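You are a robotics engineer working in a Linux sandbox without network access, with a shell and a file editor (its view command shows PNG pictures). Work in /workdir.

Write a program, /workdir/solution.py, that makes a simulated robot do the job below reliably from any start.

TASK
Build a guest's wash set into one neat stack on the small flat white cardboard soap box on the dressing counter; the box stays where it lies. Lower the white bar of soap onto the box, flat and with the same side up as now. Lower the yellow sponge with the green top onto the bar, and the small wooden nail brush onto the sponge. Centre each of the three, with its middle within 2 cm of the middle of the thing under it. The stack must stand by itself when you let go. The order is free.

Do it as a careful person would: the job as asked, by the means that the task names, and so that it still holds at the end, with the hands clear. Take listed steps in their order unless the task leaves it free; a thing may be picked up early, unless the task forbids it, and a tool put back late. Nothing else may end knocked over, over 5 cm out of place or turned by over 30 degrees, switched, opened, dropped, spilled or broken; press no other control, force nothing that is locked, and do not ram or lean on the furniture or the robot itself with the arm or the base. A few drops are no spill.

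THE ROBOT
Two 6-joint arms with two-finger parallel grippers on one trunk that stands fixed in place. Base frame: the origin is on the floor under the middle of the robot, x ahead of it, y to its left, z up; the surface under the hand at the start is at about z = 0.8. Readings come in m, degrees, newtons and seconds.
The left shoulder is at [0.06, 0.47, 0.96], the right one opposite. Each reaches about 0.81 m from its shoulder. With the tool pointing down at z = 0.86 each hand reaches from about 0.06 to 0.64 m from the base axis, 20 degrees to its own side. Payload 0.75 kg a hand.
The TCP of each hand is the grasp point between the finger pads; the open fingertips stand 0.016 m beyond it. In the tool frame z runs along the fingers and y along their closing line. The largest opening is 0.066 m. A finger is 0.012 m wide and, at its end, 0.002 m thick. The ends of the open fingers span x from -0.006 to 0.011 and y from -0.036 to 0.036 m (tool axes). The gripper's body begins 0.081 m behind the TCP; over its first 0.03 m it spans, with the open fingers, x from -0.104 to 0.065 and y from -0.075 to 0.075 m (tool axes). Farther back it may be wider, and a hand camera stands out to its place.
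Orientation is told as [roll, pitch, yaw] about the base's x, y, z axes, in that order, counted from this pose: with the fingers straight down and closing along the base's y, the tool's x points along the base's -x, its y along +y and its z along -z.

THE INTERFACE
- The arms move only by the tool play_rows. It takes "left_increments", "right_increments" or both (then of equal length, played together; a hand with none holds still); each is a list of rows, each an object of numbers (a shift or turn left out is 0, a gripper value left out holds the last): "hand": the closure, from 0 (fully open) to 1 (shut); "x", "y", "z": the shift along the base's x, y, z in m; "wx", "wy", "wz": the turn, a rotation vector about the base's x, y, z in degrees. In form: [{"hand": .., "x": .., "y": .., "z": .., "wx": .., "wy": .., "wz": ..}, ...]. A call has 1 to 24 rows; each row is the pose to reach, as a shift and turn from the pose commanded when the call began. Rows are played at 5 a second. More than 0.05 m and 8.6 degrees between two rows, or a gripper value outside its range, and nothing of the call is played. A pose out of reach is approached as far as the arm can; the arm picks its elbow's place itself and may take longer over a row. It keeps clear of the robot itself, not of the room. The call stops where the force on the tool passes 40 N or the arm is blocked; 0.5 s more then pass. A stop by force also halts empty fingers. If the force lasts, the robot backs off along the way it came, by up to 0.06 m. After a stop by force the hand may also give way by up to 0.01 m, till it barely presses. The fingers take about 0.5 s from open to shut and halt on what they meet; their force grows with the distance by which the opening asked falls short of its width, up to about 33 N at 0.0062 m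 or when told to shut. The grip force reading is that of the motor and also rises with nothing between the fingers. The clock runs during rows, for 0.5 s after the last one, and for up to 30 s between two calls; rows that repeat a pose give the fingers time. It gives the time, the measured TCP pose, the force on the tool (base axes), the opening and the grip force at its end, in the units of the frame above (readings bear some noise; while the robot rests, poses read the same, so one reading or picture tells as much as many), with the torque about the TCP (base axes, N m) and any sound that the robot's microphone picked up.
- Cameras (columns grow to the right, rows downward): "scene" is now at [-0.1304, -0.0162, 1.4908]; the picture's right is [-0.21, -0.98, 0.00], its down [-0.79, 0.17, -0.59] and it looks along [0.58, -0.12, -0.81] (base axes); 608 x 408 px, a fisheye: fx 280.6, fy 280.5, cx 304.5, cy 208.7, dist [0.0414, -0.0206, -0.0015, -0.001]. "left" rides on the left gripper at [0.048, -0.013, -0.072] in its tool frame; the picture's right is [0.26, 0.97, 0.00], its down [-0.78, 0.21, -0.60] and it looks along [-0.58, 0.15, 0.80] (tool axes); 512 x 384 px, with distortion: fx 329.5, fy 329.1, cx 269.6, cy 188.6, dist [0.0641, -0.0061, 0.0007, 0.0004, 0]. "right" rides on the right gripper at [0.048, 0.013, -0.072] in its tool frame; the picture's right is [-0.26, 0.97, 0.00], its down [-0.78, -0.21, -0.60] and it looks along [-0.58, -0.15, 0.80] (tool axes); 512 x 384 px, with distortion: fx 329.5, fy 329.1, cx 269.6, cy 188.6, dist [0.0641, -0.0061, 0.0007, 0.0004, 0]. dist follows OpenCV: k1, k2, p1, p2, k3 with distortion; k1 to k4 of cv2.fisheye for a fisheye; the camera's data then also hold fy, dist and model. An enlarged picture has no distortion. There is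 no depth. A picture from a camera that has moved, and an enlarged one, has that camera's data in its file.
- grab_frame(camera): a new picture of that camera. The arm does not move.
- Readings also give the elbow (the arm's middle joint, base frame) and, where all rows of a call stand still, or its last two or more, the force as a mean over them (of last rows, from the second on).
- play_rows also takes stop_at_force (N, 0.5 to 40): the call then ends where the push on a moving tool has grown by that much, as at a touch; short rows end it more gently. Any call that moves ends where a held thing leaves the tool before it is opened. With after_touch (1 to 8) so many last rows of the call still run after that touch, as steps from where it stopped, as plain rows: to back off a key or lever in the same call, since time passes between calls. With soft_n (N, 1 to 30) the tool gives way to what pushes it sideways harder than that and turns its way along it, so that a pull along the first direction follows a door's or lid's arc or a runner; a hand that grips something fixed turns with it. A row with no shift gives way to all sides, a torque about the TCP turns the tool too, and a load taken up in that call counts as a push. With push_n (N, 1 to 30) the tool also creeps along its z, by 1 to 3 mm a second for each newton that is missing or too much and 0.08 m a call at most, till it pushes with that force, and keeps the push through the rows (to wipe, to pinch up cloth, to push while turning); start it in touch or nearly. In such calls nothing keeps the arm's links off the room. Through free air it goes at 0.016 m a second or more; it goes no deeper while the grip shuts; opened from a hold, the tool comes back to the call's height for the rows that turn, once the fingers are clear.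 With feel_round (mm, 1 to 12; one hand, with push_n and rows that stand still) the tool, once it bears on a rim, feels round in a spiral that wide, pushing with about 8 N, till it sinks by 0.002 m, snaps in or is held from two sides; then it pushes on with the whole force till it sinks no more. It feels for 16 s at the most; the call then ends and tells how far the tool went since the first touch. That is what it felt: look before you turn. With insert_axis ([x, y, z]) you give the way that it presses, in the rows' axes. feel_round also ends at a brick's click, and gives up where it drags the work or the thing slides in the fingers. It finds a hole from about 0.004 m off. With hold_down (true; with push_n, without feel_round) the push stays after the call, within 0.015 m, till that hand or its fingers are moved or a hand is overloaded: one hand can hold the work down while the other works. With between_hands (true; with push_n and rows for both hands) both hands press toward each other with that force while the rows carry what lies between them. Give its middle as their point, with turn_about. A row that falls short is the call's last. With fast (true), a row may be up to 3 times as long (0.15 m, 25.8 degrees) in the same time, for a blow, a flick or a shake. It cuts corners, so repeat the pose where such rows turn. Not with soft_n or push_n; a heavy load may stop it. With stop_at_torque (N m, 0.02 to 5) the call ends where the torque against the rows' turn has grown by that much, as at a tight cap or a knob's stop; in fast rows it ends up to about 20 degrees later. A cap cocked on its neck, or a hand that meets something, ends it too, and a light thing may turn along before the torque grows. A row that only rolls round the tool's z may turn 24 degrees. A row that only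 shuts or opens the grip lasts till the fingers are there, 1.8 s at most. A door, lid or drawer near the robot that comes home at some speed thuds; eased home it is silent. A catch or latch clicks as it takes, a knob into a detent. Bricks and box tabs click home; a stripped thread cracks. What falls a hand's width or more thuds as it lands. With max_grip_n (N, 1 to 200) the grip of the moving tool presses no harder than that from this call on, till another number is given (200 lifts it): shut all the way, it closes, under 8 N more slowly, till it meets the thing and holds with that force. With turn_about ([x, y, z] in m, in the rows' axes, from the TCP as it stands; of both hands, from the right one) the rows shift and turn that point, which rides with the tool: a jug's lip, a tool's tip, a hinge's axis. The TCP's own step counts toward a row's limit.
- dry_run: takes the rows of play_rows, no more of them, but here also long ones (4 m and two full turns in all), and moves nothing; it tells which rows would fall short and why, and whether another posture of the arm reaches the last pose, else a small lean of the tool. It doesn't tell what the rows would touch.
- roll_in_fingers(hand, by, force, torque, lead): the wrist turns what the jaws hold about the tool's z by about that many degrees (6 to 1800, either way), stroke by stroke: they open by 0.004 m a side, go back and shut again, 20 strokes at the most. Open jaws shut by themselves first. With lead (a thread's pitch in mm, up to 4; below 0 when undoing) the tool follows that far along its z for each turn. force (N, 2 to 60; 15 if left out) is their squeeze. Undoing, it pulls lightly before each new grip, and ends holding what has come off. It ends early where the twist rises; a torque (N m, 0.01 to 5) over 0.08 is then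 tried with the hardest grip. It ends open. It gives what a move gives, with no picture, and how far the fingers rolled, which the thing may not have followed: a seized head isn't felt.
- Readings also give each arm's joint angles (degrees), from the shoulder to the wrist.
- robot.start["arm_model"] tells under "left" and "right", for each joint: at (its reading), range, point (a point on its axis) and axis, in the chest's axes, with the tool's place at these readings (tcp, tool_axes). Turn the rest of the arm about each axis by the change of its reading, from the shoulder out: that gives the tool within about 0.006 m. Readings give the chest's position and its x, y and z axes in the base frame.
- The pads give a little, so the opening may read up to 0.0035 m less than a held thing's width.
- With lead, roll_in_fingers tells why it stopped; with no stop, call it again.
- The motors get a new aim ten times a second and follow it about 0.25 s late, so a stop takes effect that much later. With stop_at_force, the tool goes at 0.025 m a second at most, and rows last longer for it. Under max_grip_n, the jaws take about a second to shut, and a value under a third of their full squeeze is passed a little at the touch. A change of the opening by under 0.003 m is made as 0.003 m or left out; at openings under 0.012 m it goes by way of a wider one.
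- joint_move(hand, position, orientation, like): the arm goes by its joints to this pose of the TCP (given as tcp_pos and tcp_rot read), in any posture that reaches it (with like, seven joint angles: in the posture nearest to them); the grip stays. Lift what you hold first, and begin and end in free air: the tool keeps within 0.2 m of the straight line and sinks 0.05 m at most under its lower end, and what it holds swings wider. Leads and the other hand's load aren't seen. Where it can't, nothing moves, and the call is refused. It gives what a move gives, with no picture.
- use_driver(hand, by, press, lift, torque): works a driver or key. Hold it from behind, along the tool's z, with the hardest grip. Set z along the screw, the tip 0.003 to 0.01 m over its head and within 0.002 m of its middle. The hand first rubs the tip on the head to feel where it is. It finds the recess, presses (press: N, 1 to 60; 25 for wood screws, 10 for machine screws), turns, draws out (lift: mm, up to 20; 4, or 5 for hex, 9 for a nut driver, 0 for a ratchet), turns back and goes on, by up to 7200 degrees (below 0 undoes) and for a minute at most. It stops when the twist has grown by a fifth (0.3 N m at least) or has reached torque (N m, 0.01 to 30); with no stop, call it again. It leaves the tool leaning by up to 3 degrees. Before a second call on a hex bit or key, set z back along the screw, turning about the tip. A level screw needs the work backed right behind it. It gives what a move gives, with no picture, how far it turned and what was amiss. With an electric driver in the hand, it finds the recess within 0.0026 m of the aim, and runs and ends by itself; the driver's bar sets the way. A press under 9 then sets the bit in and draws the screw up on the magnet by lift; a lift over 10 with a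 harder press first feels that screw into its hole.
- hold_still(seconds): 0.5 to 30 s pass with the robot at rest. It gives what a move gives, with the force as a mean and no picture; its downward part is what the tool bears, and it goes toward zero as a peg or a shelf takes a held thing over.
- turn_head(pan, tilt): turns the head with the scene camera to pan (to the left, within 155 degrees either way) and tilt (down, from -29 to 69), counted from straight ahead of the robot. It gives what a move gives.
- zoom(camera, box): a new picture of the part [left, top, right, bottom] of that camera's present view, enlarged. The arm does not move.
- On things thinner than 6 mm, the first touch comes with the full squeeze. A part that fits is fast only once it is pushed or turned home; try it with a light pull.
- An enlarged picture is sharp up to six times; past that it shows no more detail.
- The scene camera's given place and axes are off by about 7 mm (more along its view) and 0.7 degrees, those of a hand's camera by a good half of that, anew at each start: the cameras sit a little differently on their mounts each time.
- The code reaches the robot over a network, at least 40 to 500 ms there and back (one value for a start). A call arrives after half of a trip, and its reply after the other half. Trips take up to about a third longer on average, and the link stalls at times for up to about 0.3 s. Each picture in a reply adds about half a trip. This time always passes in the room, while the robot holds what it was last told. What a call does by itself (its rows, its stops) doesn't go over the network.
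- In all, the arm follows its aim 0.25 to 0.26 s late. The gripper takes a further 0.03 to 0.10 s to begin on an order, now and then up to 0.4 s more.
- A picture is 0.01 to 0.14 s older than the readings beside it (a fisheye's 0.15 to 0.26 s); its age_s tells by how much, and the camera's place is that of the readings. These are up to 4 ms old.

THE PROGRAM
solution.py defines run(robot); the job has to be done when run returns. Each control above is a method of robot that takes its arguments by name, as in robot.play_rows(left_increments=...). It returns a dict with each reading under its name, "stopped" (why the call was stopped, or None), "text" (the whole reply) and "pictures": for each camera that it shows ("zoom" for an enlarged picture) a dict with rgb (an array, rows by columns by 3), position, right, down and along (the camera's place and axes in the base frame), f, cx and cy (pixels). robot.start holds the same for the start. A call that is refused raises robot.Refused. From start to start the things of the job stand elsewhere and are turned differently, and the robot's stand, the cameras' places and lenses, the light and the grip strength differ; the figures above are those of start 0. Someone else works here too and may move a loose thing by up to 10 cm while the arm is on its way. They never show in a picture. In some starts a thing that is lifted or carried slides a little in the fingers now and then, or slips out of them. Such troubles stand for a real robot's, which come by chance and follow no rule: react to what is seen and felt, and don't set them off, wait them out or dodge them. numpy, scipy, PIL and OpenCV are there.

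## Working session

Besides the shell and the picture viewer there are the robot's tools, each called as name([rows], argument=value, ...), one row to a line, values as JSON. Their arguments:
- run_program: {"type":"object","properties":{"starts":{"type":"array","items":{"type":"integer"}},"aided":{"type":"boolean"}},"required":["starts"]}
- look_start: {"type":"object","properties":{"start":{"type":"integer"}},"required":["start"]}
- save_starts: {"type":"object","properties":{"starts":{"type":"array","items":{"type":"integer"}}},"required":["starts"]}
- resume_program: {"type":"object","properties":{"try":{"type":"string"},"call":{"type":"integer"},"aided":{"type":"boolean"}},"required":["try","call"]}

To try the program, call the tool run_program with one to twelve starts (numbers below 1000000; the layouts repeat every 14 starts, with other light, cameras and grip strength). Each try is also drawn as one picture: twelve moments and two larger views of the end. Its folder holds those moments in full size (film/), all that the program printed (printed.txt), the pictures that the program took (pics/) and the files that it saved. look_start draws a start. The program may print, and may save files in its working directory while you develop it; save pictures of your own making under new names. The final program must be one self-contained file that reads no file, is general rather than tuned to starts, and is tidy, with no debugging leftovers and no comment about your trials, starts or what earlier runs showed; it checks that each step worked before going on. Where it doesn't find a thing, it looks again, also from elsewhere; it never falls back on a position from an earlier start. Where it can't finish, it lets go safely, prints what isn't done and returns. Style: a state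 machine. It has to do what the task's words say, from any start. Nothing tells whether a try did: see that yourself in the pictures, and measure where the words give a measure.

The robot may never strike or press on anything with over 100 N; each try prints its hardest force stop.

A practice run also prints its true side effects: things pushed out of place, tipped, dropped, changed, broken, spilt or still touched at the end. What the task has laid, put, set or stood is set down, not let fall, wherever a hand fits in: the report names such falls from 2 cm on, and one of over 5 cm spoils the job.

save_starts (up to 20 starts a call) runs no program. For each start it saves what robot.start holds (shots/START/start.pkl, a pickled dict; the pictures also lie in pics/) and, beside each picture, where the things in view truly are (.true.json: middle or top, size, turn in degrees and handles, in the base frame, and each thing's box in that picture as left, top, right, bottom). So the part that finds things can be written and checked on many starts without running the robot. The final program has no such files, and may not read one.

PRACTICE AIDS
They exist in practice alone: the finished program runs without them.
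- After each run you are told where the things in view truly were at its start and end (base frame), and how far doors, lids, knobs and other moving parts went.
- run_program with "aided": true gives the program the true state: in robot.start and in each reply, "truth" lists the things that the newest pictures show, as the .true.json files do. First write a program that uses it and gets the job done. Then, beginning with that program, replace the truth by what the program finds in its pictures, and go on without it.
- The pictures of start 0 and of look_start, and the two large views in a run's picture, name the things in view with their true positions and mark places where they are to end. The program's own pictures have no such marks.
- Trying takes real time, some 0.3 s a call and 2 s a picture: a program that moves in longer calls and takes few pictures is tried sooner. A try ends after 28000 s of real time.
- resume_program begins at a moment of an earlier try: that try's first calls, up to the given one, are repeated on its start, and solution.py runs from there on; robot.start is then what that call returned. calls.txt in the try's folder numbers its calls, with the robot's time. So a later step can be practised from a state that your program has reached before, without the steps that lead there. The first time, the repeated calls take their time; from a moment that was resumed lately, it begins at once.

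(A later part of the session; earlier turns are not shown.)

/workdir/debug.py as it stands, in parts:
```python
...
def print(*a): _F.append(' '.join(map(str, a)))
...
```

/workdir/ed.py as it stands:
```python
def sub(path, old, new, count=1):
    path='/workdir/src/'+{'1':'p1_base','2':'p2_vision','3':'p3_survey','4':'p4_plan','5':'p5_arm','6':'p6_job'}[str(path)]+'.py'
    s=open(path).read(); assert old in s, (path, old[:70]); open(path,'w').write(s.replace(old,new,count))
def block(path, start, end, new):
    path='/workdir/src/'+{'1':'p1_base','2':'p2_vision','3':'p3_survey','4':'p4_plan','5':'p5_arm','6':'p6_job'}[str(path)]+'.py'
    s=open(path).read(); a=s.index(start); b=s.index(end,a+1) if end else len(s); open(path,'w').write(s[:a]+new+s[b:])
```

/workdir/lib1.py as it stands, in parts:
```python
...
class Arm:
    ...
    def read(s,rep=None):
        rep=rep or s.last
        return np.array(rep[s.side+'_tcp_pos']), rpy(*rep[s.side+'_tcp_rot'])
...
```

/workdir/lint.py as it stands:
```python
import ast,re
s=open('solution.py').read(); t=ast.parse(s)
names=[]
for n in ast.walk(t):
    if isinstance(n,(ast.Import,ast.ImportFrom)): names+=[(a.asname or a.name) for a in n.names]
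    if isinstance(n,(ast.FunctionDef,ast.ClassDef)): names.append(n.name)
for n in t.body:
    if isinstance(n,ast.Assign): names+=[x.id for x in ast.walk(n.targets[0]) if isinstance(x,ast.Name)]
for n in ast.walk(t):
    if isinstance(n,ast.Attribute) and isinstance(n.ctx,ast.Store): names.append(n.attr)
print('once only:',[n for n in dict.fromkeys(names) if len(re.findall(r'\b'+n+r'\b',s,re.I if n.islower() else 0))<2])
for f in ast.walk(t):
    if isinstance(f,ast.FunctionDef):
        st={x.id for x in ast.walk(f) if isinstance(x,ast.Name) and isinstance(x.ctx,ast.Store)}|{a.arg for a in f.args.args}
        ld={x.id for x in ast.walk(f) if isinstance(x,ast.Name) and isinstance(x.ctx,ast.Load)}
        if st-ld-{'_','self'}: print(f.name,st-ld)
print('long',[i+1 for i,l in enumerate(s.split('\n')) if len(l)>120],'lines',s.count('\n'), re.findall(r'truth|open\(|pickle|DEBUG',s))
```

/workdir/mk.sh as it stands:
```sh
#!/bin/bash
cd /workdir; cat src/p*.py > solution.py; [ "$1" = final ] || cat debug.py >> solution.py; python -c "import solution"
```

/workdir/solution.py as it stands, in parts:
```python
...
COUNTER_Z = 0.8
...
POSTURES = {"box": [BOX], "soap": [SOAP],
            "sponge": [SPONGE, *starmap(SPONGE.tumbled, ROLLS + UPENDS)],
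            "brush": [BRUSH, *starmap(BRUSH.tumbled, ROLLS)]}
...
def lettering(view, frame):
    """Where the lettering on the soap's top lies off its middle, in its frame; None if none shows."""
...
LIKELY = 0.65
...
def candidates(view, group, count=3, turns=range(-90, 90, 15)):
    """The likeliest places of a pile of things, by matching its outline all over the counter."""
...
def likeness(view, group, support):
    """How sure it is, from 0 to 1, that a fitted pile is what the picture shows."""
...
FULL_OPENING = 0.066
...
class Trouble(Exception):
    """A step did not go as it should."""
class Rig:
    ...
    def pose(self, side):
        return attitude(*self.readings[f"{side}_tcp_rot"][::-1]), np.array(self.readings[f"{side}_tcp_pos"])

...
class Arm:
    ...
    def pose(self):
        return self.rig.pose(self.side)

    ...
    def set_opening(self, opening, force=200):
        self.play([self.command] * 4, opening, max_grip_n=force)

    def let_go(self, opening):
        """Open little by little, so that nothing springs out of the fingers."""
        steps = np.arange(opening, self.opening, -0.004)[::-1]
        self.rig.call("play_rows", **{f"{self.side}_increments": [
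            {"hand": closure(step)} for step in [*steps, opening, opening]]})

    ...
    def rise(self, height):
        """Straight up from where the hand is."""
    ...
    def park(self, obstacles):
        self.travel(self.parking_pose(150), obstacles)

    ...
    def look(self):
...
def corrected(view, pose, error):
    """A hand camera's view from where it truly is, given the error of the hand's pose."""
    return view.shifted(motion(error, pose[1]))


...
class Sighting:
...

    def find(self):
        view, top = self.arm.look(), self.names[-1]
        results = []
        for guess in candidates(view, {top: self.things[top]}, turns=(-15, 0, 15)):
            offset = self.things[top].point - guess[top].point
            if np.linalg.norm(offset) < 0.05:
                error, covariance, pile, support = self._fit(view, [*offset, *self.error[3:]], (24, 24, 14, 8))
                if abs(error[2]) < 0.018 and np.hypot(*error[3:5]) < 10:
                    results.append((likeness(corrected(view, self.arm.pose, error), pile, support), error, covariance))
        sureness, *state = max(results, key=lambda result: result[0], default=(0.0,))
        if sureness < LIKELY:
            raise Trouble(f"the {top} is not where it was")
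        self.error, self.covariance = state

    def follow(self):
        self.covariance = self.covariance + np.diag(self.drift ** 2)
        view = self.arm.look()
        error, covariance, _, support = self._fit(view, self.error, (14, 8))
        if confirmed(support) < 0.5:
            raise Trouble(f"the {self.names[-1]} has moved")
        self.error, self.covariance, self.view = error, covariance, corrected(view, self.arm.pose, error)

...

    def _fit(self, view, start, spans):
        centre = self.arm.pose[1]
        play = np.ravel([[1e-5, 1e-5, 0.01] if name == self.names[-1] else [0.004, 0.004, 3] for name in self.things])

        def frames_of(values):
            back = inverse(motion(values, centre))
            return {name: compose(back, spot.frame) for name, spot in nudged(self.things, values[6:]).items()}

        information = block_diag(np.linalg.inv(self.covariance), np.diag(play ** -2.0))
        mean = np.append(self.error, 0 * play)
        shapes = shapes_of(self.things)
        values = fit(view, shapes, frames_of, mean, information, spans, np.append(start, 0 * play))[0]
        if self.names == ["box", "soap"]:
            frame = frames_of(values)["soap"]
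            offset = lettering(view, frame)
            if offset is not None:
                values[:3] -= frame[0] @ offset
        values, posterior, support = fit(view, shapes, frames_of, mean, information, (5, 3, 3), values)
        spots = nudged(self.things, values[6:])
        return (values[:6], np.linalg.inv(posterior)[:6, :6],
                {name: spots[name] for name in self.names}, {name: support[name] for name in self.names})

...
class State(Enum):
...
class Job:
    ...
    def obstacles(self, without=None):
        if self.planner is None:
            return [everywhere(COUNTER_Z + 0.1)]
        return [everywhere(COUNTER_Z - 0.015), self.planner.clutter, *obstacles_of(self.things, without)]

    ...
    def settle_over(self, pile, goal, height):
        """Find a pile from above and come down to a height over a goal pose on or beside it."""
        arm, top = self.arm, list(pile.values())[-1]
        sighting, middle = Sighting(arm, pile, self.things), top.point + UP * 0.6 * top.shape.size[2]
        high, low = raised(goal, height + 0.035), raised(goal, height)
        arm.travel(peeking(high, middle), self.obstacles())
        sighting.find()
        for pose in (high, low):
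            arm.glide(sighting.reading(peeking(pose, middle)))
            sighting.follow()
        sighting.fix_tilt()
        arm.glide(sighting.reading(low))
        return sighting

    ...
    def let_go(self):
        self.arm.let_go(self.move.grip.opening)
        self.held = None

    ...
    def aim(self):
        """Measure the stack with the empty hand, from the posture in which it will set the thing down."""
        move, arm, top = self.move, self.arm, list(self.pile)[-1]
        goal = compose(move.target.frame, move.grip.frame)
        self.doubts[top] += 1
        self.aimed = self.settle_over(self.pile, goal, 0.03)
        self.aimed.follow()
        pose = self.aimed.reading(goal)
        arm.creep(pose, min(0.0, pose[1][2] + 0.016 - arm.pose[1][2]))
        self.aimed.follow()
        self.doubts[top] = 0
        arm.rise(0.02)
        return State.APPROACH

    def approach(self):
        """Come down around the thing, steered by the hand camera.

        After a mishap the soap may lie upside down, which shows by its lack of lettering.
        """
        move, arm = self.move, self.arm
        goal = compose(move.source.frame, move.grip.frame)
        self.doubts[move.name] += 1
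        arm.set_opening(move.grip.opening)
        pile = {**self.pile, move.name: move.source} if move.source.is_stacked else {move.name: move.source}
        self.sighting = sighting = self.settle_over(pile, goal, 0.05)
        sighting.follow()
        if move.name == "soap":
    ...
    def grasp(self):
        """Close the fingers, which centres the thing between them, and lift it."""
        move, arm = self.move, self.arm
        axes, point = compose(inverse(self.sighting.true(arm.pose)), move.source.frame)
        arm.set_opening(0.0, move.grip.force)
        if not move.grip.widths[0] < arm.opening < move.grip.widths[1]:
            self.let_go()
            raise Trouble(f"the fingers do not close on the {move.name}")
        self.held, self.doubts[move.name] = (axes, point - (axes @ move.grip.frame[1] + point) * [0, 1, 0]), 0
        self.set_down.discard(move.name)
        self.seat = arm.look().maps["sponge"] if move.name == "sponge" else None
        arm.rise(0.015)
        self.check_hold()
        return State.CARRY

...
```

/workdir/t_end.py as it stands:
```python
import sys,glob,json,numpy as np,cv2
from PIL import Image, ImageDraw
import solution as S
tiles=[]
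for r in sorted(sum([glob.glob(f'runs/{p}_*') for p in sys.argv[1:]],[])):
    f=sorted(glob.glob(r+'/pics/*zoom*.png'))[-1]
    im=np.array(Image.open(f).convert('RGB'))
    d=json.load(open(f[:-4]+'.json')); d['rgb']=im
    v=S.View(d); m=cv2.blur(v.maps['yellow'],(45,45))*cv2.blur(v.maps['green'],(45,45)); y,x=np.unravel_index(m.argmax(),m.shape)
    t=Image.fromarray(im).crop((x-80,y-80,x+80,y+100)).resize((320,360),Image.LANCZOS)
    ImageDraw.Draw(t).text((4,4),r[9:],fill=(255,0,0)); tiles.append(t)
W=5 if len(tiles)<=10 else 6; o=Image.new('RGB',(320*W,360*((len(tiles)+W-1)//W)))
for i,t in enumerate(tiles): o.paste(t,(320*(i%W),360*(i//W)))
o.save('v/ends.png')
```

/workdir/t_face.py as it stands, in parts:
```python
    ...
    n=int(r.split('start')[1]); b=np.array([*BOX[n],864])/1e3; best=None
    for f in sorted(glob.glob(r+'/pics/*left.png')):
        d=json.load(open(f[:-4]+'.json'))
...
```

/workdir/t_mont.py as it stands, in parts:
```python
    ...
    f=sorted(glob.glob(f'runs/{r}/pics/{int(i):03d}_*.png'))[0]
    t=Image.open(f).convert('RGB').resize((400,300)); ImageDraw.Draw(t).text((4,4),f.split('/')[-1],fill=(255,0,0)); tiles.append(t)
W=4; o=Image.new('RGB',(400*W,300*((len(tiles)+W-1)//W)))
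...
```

```bash
cd /workdir && python3 - <<'EOF'
from ed import *
block(5,'    def find(self):','    def follow(self):','''    def find(self):
        """Find the pile; its top may turn out to lie on another face than it seemed to from afar."""
        view, top = self.arm.look(), self.names[-1]
        expected, results = self.things[top], []
        for shape in POSTURES[top]:
            if np.allclose(shape.size, expected.shape.size, atol=0.003):
                self.things[top] = replace(expected, shape=shape)
                results += self._matches(view, top)
        sureness, *state = max(results, key=lambda result: result[0], default=(0.0,))
        if sureness < LIKELY:
            raise Trouble(f"the {top} is not where it was")
        self.things[top], self.error, self.covariance = state

''')
sub(5,'''    def _fit(self, view, start, spans):''','''    def _matches(self, view, top):
        """The believable fits near the expected place: each a likeness, the spot, the error and its covariance."""
        spot = self.things[top]
        for guess in candidates(view, {top: spot}, turns=(-15, 0, 15)):
            offset = spot.point - guess[top].point
            if np.linalg.norm(offset) < 0.05:
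                error, covariance, pile, support = self._fit(view, [*offset, *self.error[3:]], (24, 24, 14, 8))
                if abs(error[2]) < 0.018 and np.hypot(*error[3:5]) < 10:
                    yield likeness(corrected(view, self.arm.pose, error), pile, support), spot, error, covariance

    def _fit(self, view, start, spans):''')
sub(6,'''        self.doubts[top] += 1
        self.aimed =''','''        self.doubts[top] += 1
        arm.set_opening(FULL_OPENING)
        self.aimed =''')
sub(6,'''        After a mishap the soap may lie upside down, which shows by its lack of lettering.
''','''        After a mishap it may lie on another face than planned for; the soap shows that by its lack of lettering.
''')
sub(6,'''        sighting.follow()
        if move.name == "soap":''','''        if sighting.things[move.name].shape is not move.source.shape:
            print(f"The {move.name} lies on another face.")
            self.things[move.name] = sighting.things[move.name]
            arm.park(self.obstacles())
            return State.PLAN
        sighting.follow()
        if move.name == "soap":''')
sub(6,'''            self.let_go()
        arm.rise(0.035)
        if self.failed_states[-1]''','''            self.let_go()
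        point = arm.pose[1]
        tops = [spot.top for spot in self.things.values() if np.hypot(*(spot.point - point)[:2]) < 0.12]
        arm.rise(min(0.035, max(tops, default=COUNTER_Z) + 0.07 - point[2]))
        if self.failed_states[-1]''')
EOF
./mk.sh final && python3 lint.py; ./mk.sh; echo 'RESUME = True' >> solution.py; sed -n '284,292p' runs/037_start96/calls.txt | tr '\n' ';'
```

```text
once only: []
long [] lines 1642 []
284 392.2 s play_rows;285 393.5 s play_rows;286 394.8 s play_rows;287 396.1 s play_rows;288 397.4 s play_rows;289 401.9 s play_rows;290 403.4 s play_rows;291 404.6 s turn_head;292 404.8 s zoom;
```

resume_program(try="037_start96", call=292, aided=true)

```text
start 96: the program ran to its end; ended at 733 s after 216 calls; force stops 0; side effects: none; picture: runs/040_start96/film.png
truly, at the start (base frame, m): bar of soap middle [0.415, 0.026, 0.815], turned 0.0 degrees; soap box middle [0.533, 0.174, 0.817], turned -120.0 degrees; sponge middle [0.408, 0.171, 0.816]; nail brush middle [0.429, -0.072, 0.817], turned 0.0 degrees; silver bangle middle [0.635, -0.085, 0.806], turned -90.0 degrees; wide counter drawer middle [0.541, -0.14, 0.685], slid to 0.0 (shut 0.0, open 0.41); gold ring middle [0.67, 0.03, 0.807], turned -90.0 degrees; trinket dish middle [0.67, 0.03, 0.809], turned -90.0 degrees; comb middle [0.69, -0.215, 0.802], turned -52.0 degrees
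truly, at the end (base frame, m): bar of soap middle [0.532, 0.174, 0.849], turned -120.0 degrees; soap box middle [0.533, 0.174, 0.817], turned -120.0 degrees; sponge middle [0.534, 0.175, 0.88]; nail brush middle [0.538, 0.172, 0.913], turned -139.0 degrees; lid middle [0.675, -0.375, 0.848], turned -80.0 degrees; pink hair roller middle [0.67, -0.5, 0.834], turned -90.0 degrees; body butter jar middle [0.675, -0.375, 0.825], turned -80.0 degrees; pink hair roller middle [0.655, -0.565, 0.834], turned -90.0 degrees; toothbrush head middle [0.764, -0.345, 0.992], turned -90.0 degrees; toothbrush button middle [0.75, -0.345, 0.904], slid to -0.0 (shut 0.0, open 0.002); electric toothbrush middle [0.765, -0.345, 0.884], turned -90.0 degrees; comb middle [0.69, -0.215, 0.802], turned -52.0 degrees; top right drawer middle [0.542, -0.6, 0.668], slid to 0.0 (shut 0.0, open 0.41); powder brush middle [0.7, 0.44, 0.873], turned -90.0 degrees
truly, parts that move: wide counter drawer slides from 0 (shut) to 410 (open) mm: 0 at the start, 0 to 0 on the way, 0 at the end; dryer switch slides from 0 (shut) to 14 (open) mm: -0 at the start, -0 to -0 on the way, -0 at the end; top middle drawer slides from 0 (shut) to 410 (open) mm: 0 at the start, 0 to 0 on the way, 0 at the end; jewelry cleaner lid turns from 0 (shut) to 104 (open) degrees: -0 at the start, -0 to -0 on the way, -0 at the end; second middle drawer slides from 0 (shut) to 410 (open) mm: 0 at the start, 0 to 0 on the way, 0 at the end; toothbrush button slides from 0 (shut) to 2 (open) mm: -0 at the start, -0 to -0 on the way, -0 at the end; top right drawer slides from 0 (shut) to 410 (open) mm: 0 at the start, 0 to 0 on the way, 0 at the end; cleaner start key slides from 0 (shut) to 2 (open) mm: -0 at the start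, -0 to -0 on the way, -0 at the end
The brush lies on another face.; CARRY: a move was stopped: stopped in row 9 (l; The brush lies on another face.; CARRY: the left hand fell short; The stack stands. soap(1,-1,32,y0,t0) sponge(-2,1,31,y0,t+5) brush(1,5,33,y-19,t100)
```

```bash
cd /workdir && grep -v '^   #' runs/040_start96/log.txt | cut -c1-260
```

```text
 PREPARE #2 t 406.1
   cal left False [0. 0. 0.]
   cal left False [0. 0. 0.]
   cal right False [0. 0. 0.]
   cal right False [0. 0. 0.]
 SURVEY #14 t 417.9
   seen box(534,170,800,y-120,p0) soap(533,170,834,y-120,p0) sponge(530,172,864,y-123,p0) brush(422,-48,800,y-80,p0) | true soap(532,174,849,y-120,t0) box(533,174,817,y-120,t0) sponge(532,176,880,y-121,t+1) brush(433,-49,818,y98,t90)
   stack soap(1,-1,32,y0,t0) sponge(-2,-1,31,y-1,t+1)
 PLAN #16 t 419.1
 MOVE brush left 0 35 c9 (422,-48,800,y-80) (533,170,896,y37)
 AIM #16 t 419.1
 APPROACH #35 t 450.4
The brush lies on another face.
 PLAN #46 t 473.1
 MOVE brush-p2 left 0 35 c12 (422,-48,800,y-80) (533,170,896,y47)
 AIM #46 t 473.1
 APPROACH #65 t 502.5
 GRASP #85 t 526.5
   hand grasp #92 [ 0.1 -1.6 -0.5] yaw 1 tilt 89 w 0.0333
 CARRY #92 t 536.4
CARRY: a move was stopped: stopped in row 9 (left hand): the held thing left the tool; the commanded pose is now the measured one
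 RECOVER #93 t 539.4
 RETREAT #101 t 552.6
 SURVEY #103 t 558.6
   seen box(534,170,800,y-120,p0) soap(533,170,834,y-120,p0) sponge(530,172,864,y-123,p0) brush(369,-35,800,y62,p0) | true soap(532,174,849,y-120,t0) box(533,174,817,y-120,t0) sponge(532,176,880,y-121,t+1) brush(376,-40,818,y64,t90)
   stack soap(1,-1,32,y0,t0) sponge(-2,-1,31,y-1,t+1)
 PLAN #105 t 559.9
 MOVE brush left 0 35 c9 (369,-35,800,y62) (533,170,896,y-143)
 AIM #105 t 559.9
 APPROACH #124 t 596.6
The brush lies on another face.
 PLAN #135 t 618.3
 MOVE brush-p3 left 0 28 c12 (369,-35,800,y62) (533,170,896,y-143)
 AIM #135 t 618.3
 APPROACH #154 t 647.1
 GRASP #178 t 673.8
   hand grasp #185 [ 1.1 -2.7 -0.9] yaw 0 tilt 89 w 0.0333
 CARRY #185 t 684.1
CARRY: the left hand fell short
 RECOVER #186 t 688.5
 CARRY #190 t 693.8
   hand carry #191 [-3.7 -0.6 -6.8] yaw 5 tilt 96 w 0.0333
 LOWER #191 t 697.6
   reseat True [0.7 1.3 0.8]
 RELEASE #204 t 712.8
   at [-1.1  0.9  2. ] [-2.3 -5.8 -6.1]
   hand down #204 [-4.  -0.3 -6.4] yaw 5 tilt 99 w 0.0333
   before soap(1,-1,32,y0,t0) sponge(-2,-1,31,y1,t+1) brush(-1,3,35,y-20,t99)
 RETREAT #212 t 725.8
 SURVEY #214 t 731.8
   seen box(534,170,800,y-120,p0) soap(533,170,834,y-120,p0) sponge(533,170,864,y-123,p0) brush(533,168,896,y-141,p3) | true soap(532,174,849,y-120,t0) box(533,174,817,y-120,t0) sponge(534,175,880,y-120,t+5) brush(538,172,913,y-139,t100)
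   stack soap(1,-1,32,y0,t0) sponge(-2,1,31,y0,t+5) brush(1,5,33,y-19,t100)
 PLAN #216 t 733.0
The stack stands.
```

```bash
cd /workdir && grep -h ' cal ' runs/03[16]_*/log.txt | awk '{print $2,$3}' | sort | uniq -c; grep -c 'cal .* True' runs/03[16]_*/log.txt | tr '\n' ' '
python3 - <<'EOF'
import re
s=open('t_face.py').read()
s=re.sub(r'BOX=\{.*\}','BOX={0:(483,173),1:(489,145),2:(486,136),3:(433,138),4:(507,116),5:(497,147),6:(478,97),7:(416,115),8:(500,110),9:(412,70),10:(359,114),11:(465,119),12:(533,174),13:(478,134)}',s).replace('BOX[n]','BOX[n%14]').replace("glob.glob(r+'/pics/*left.png')","glob.glob(r+'/pics/*left.png')+glob.glob(r+'/pics/*right.png')").replace("f[-12:]","f.split('/')[-1]")
open('t_face.py','w').write(s)
EOF
./mk.sh final; python3 t_face.py 037; python3 t_end.py 037; python3 -c "
from PIL import Image
a,b=Image.open('v/face.png'),Image.open('v/ends.png'); o=Image.new('RGB',(1600,a.height+b.height)); o.paste(a,(0,0)); o.paste(b,(0,a.height)); o.save('v/both.png')"
```

```text
     18 left True
     18 right True
runs/031_start33/log.txt:2 runs/031_start39/log.txt:2 runs/031_start41/log.txt:2 runs/031_start45/log.txt:2 runs/031_start64/log.txt:2 runs/031_start67/log.txt:2 runs/031_start74/log.txt:2 runs/031_start87/log.txt:2 runs/036_start56/log.txt:2 runs/036_start57/log.txt:2 runs/036_start58/log.txt:2 runs/036_start59/log.txt:2 runs/036_start60/log.txt:2 runs/036_start61/log.txt:2 runs/036_start62/log.txt:2 runs/036_start63/log.txt:2 runs/036_start65/log.txt:2 runs/036_start66/log.txt:2 
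```

View /workdir/v/both.png

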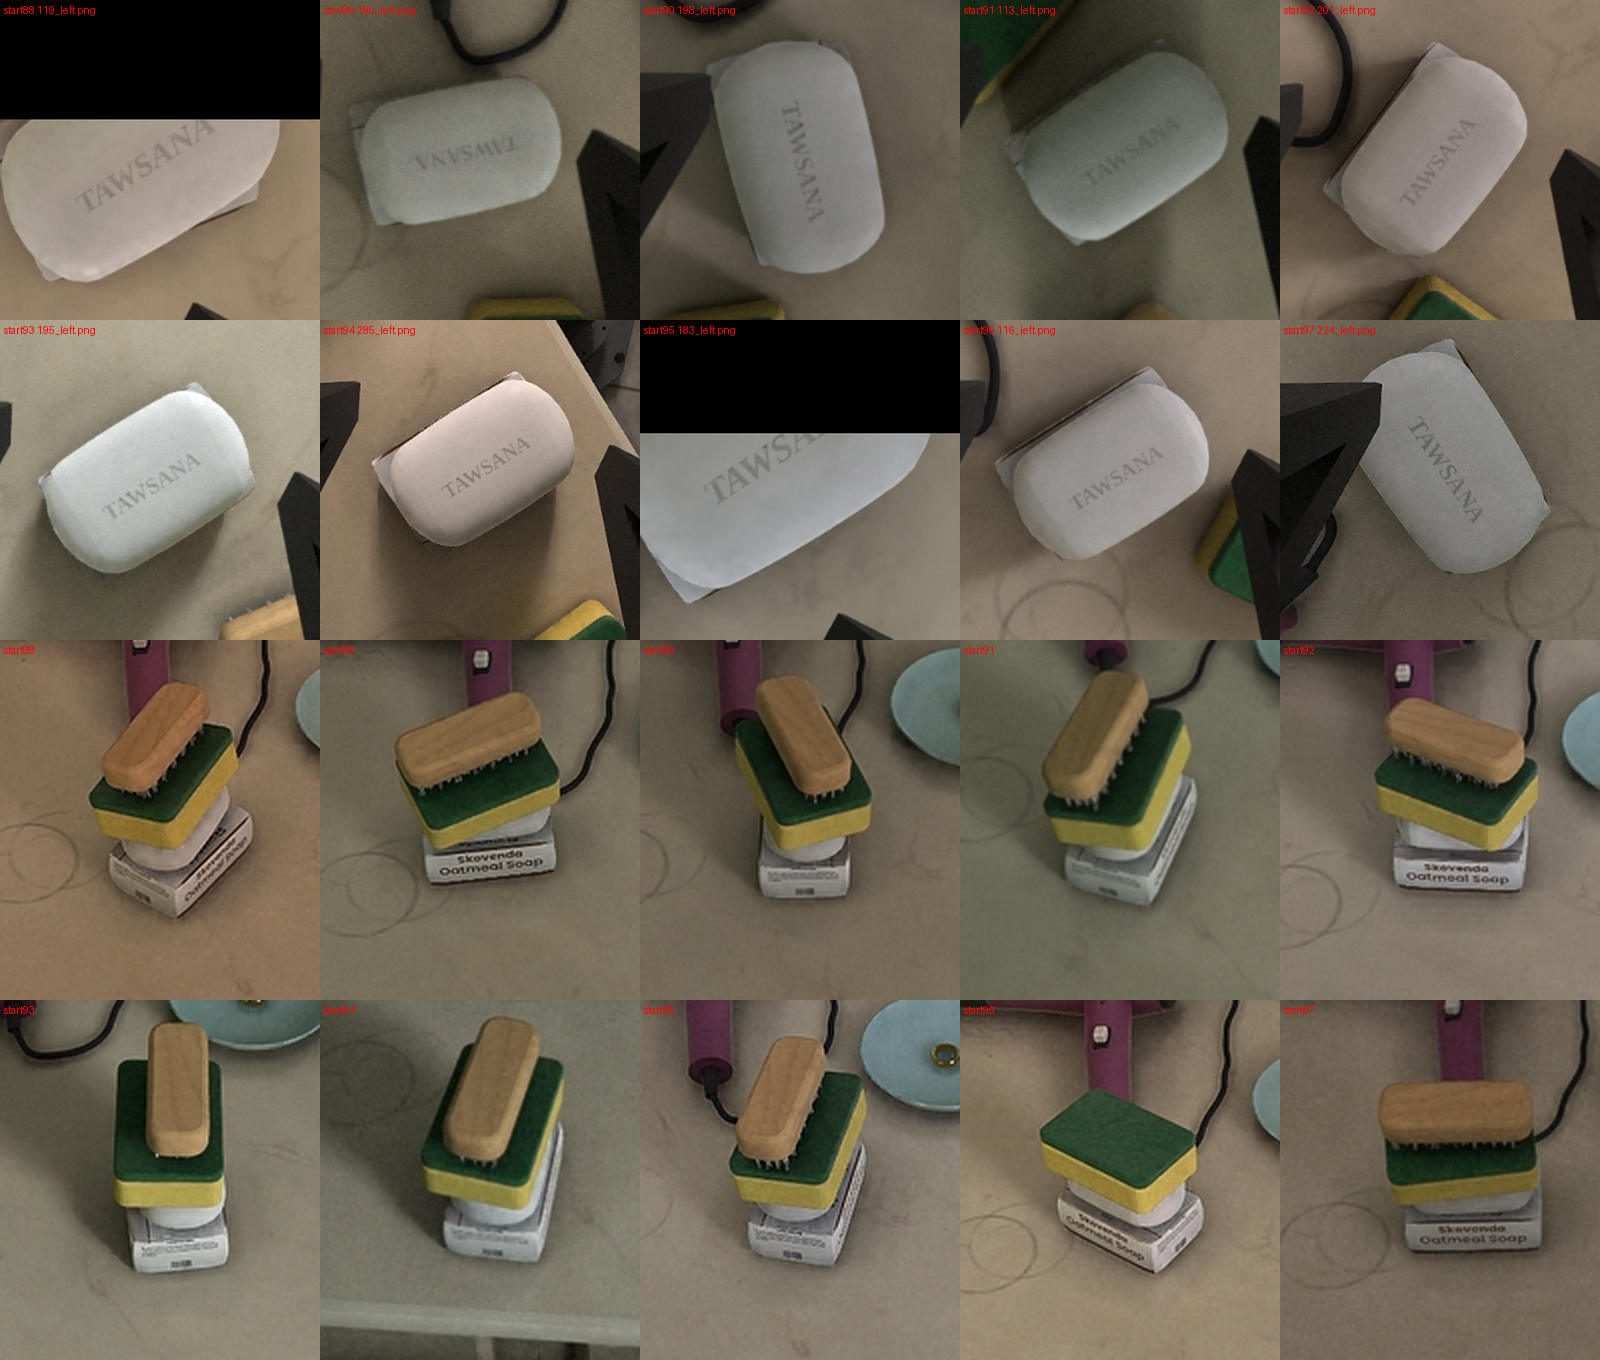

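```bash
cd /workdir && cp -r src src_v25 && ./mk.sh final && cp solution.py final_v25.py && python3 lint.py && grep -c DEBUG solution.py; md5sum solution.py
```

```text
once only: []
long [] lines 1642 []
0
1a69612ad114cb9d267c452c44291cd8  solution.py
```

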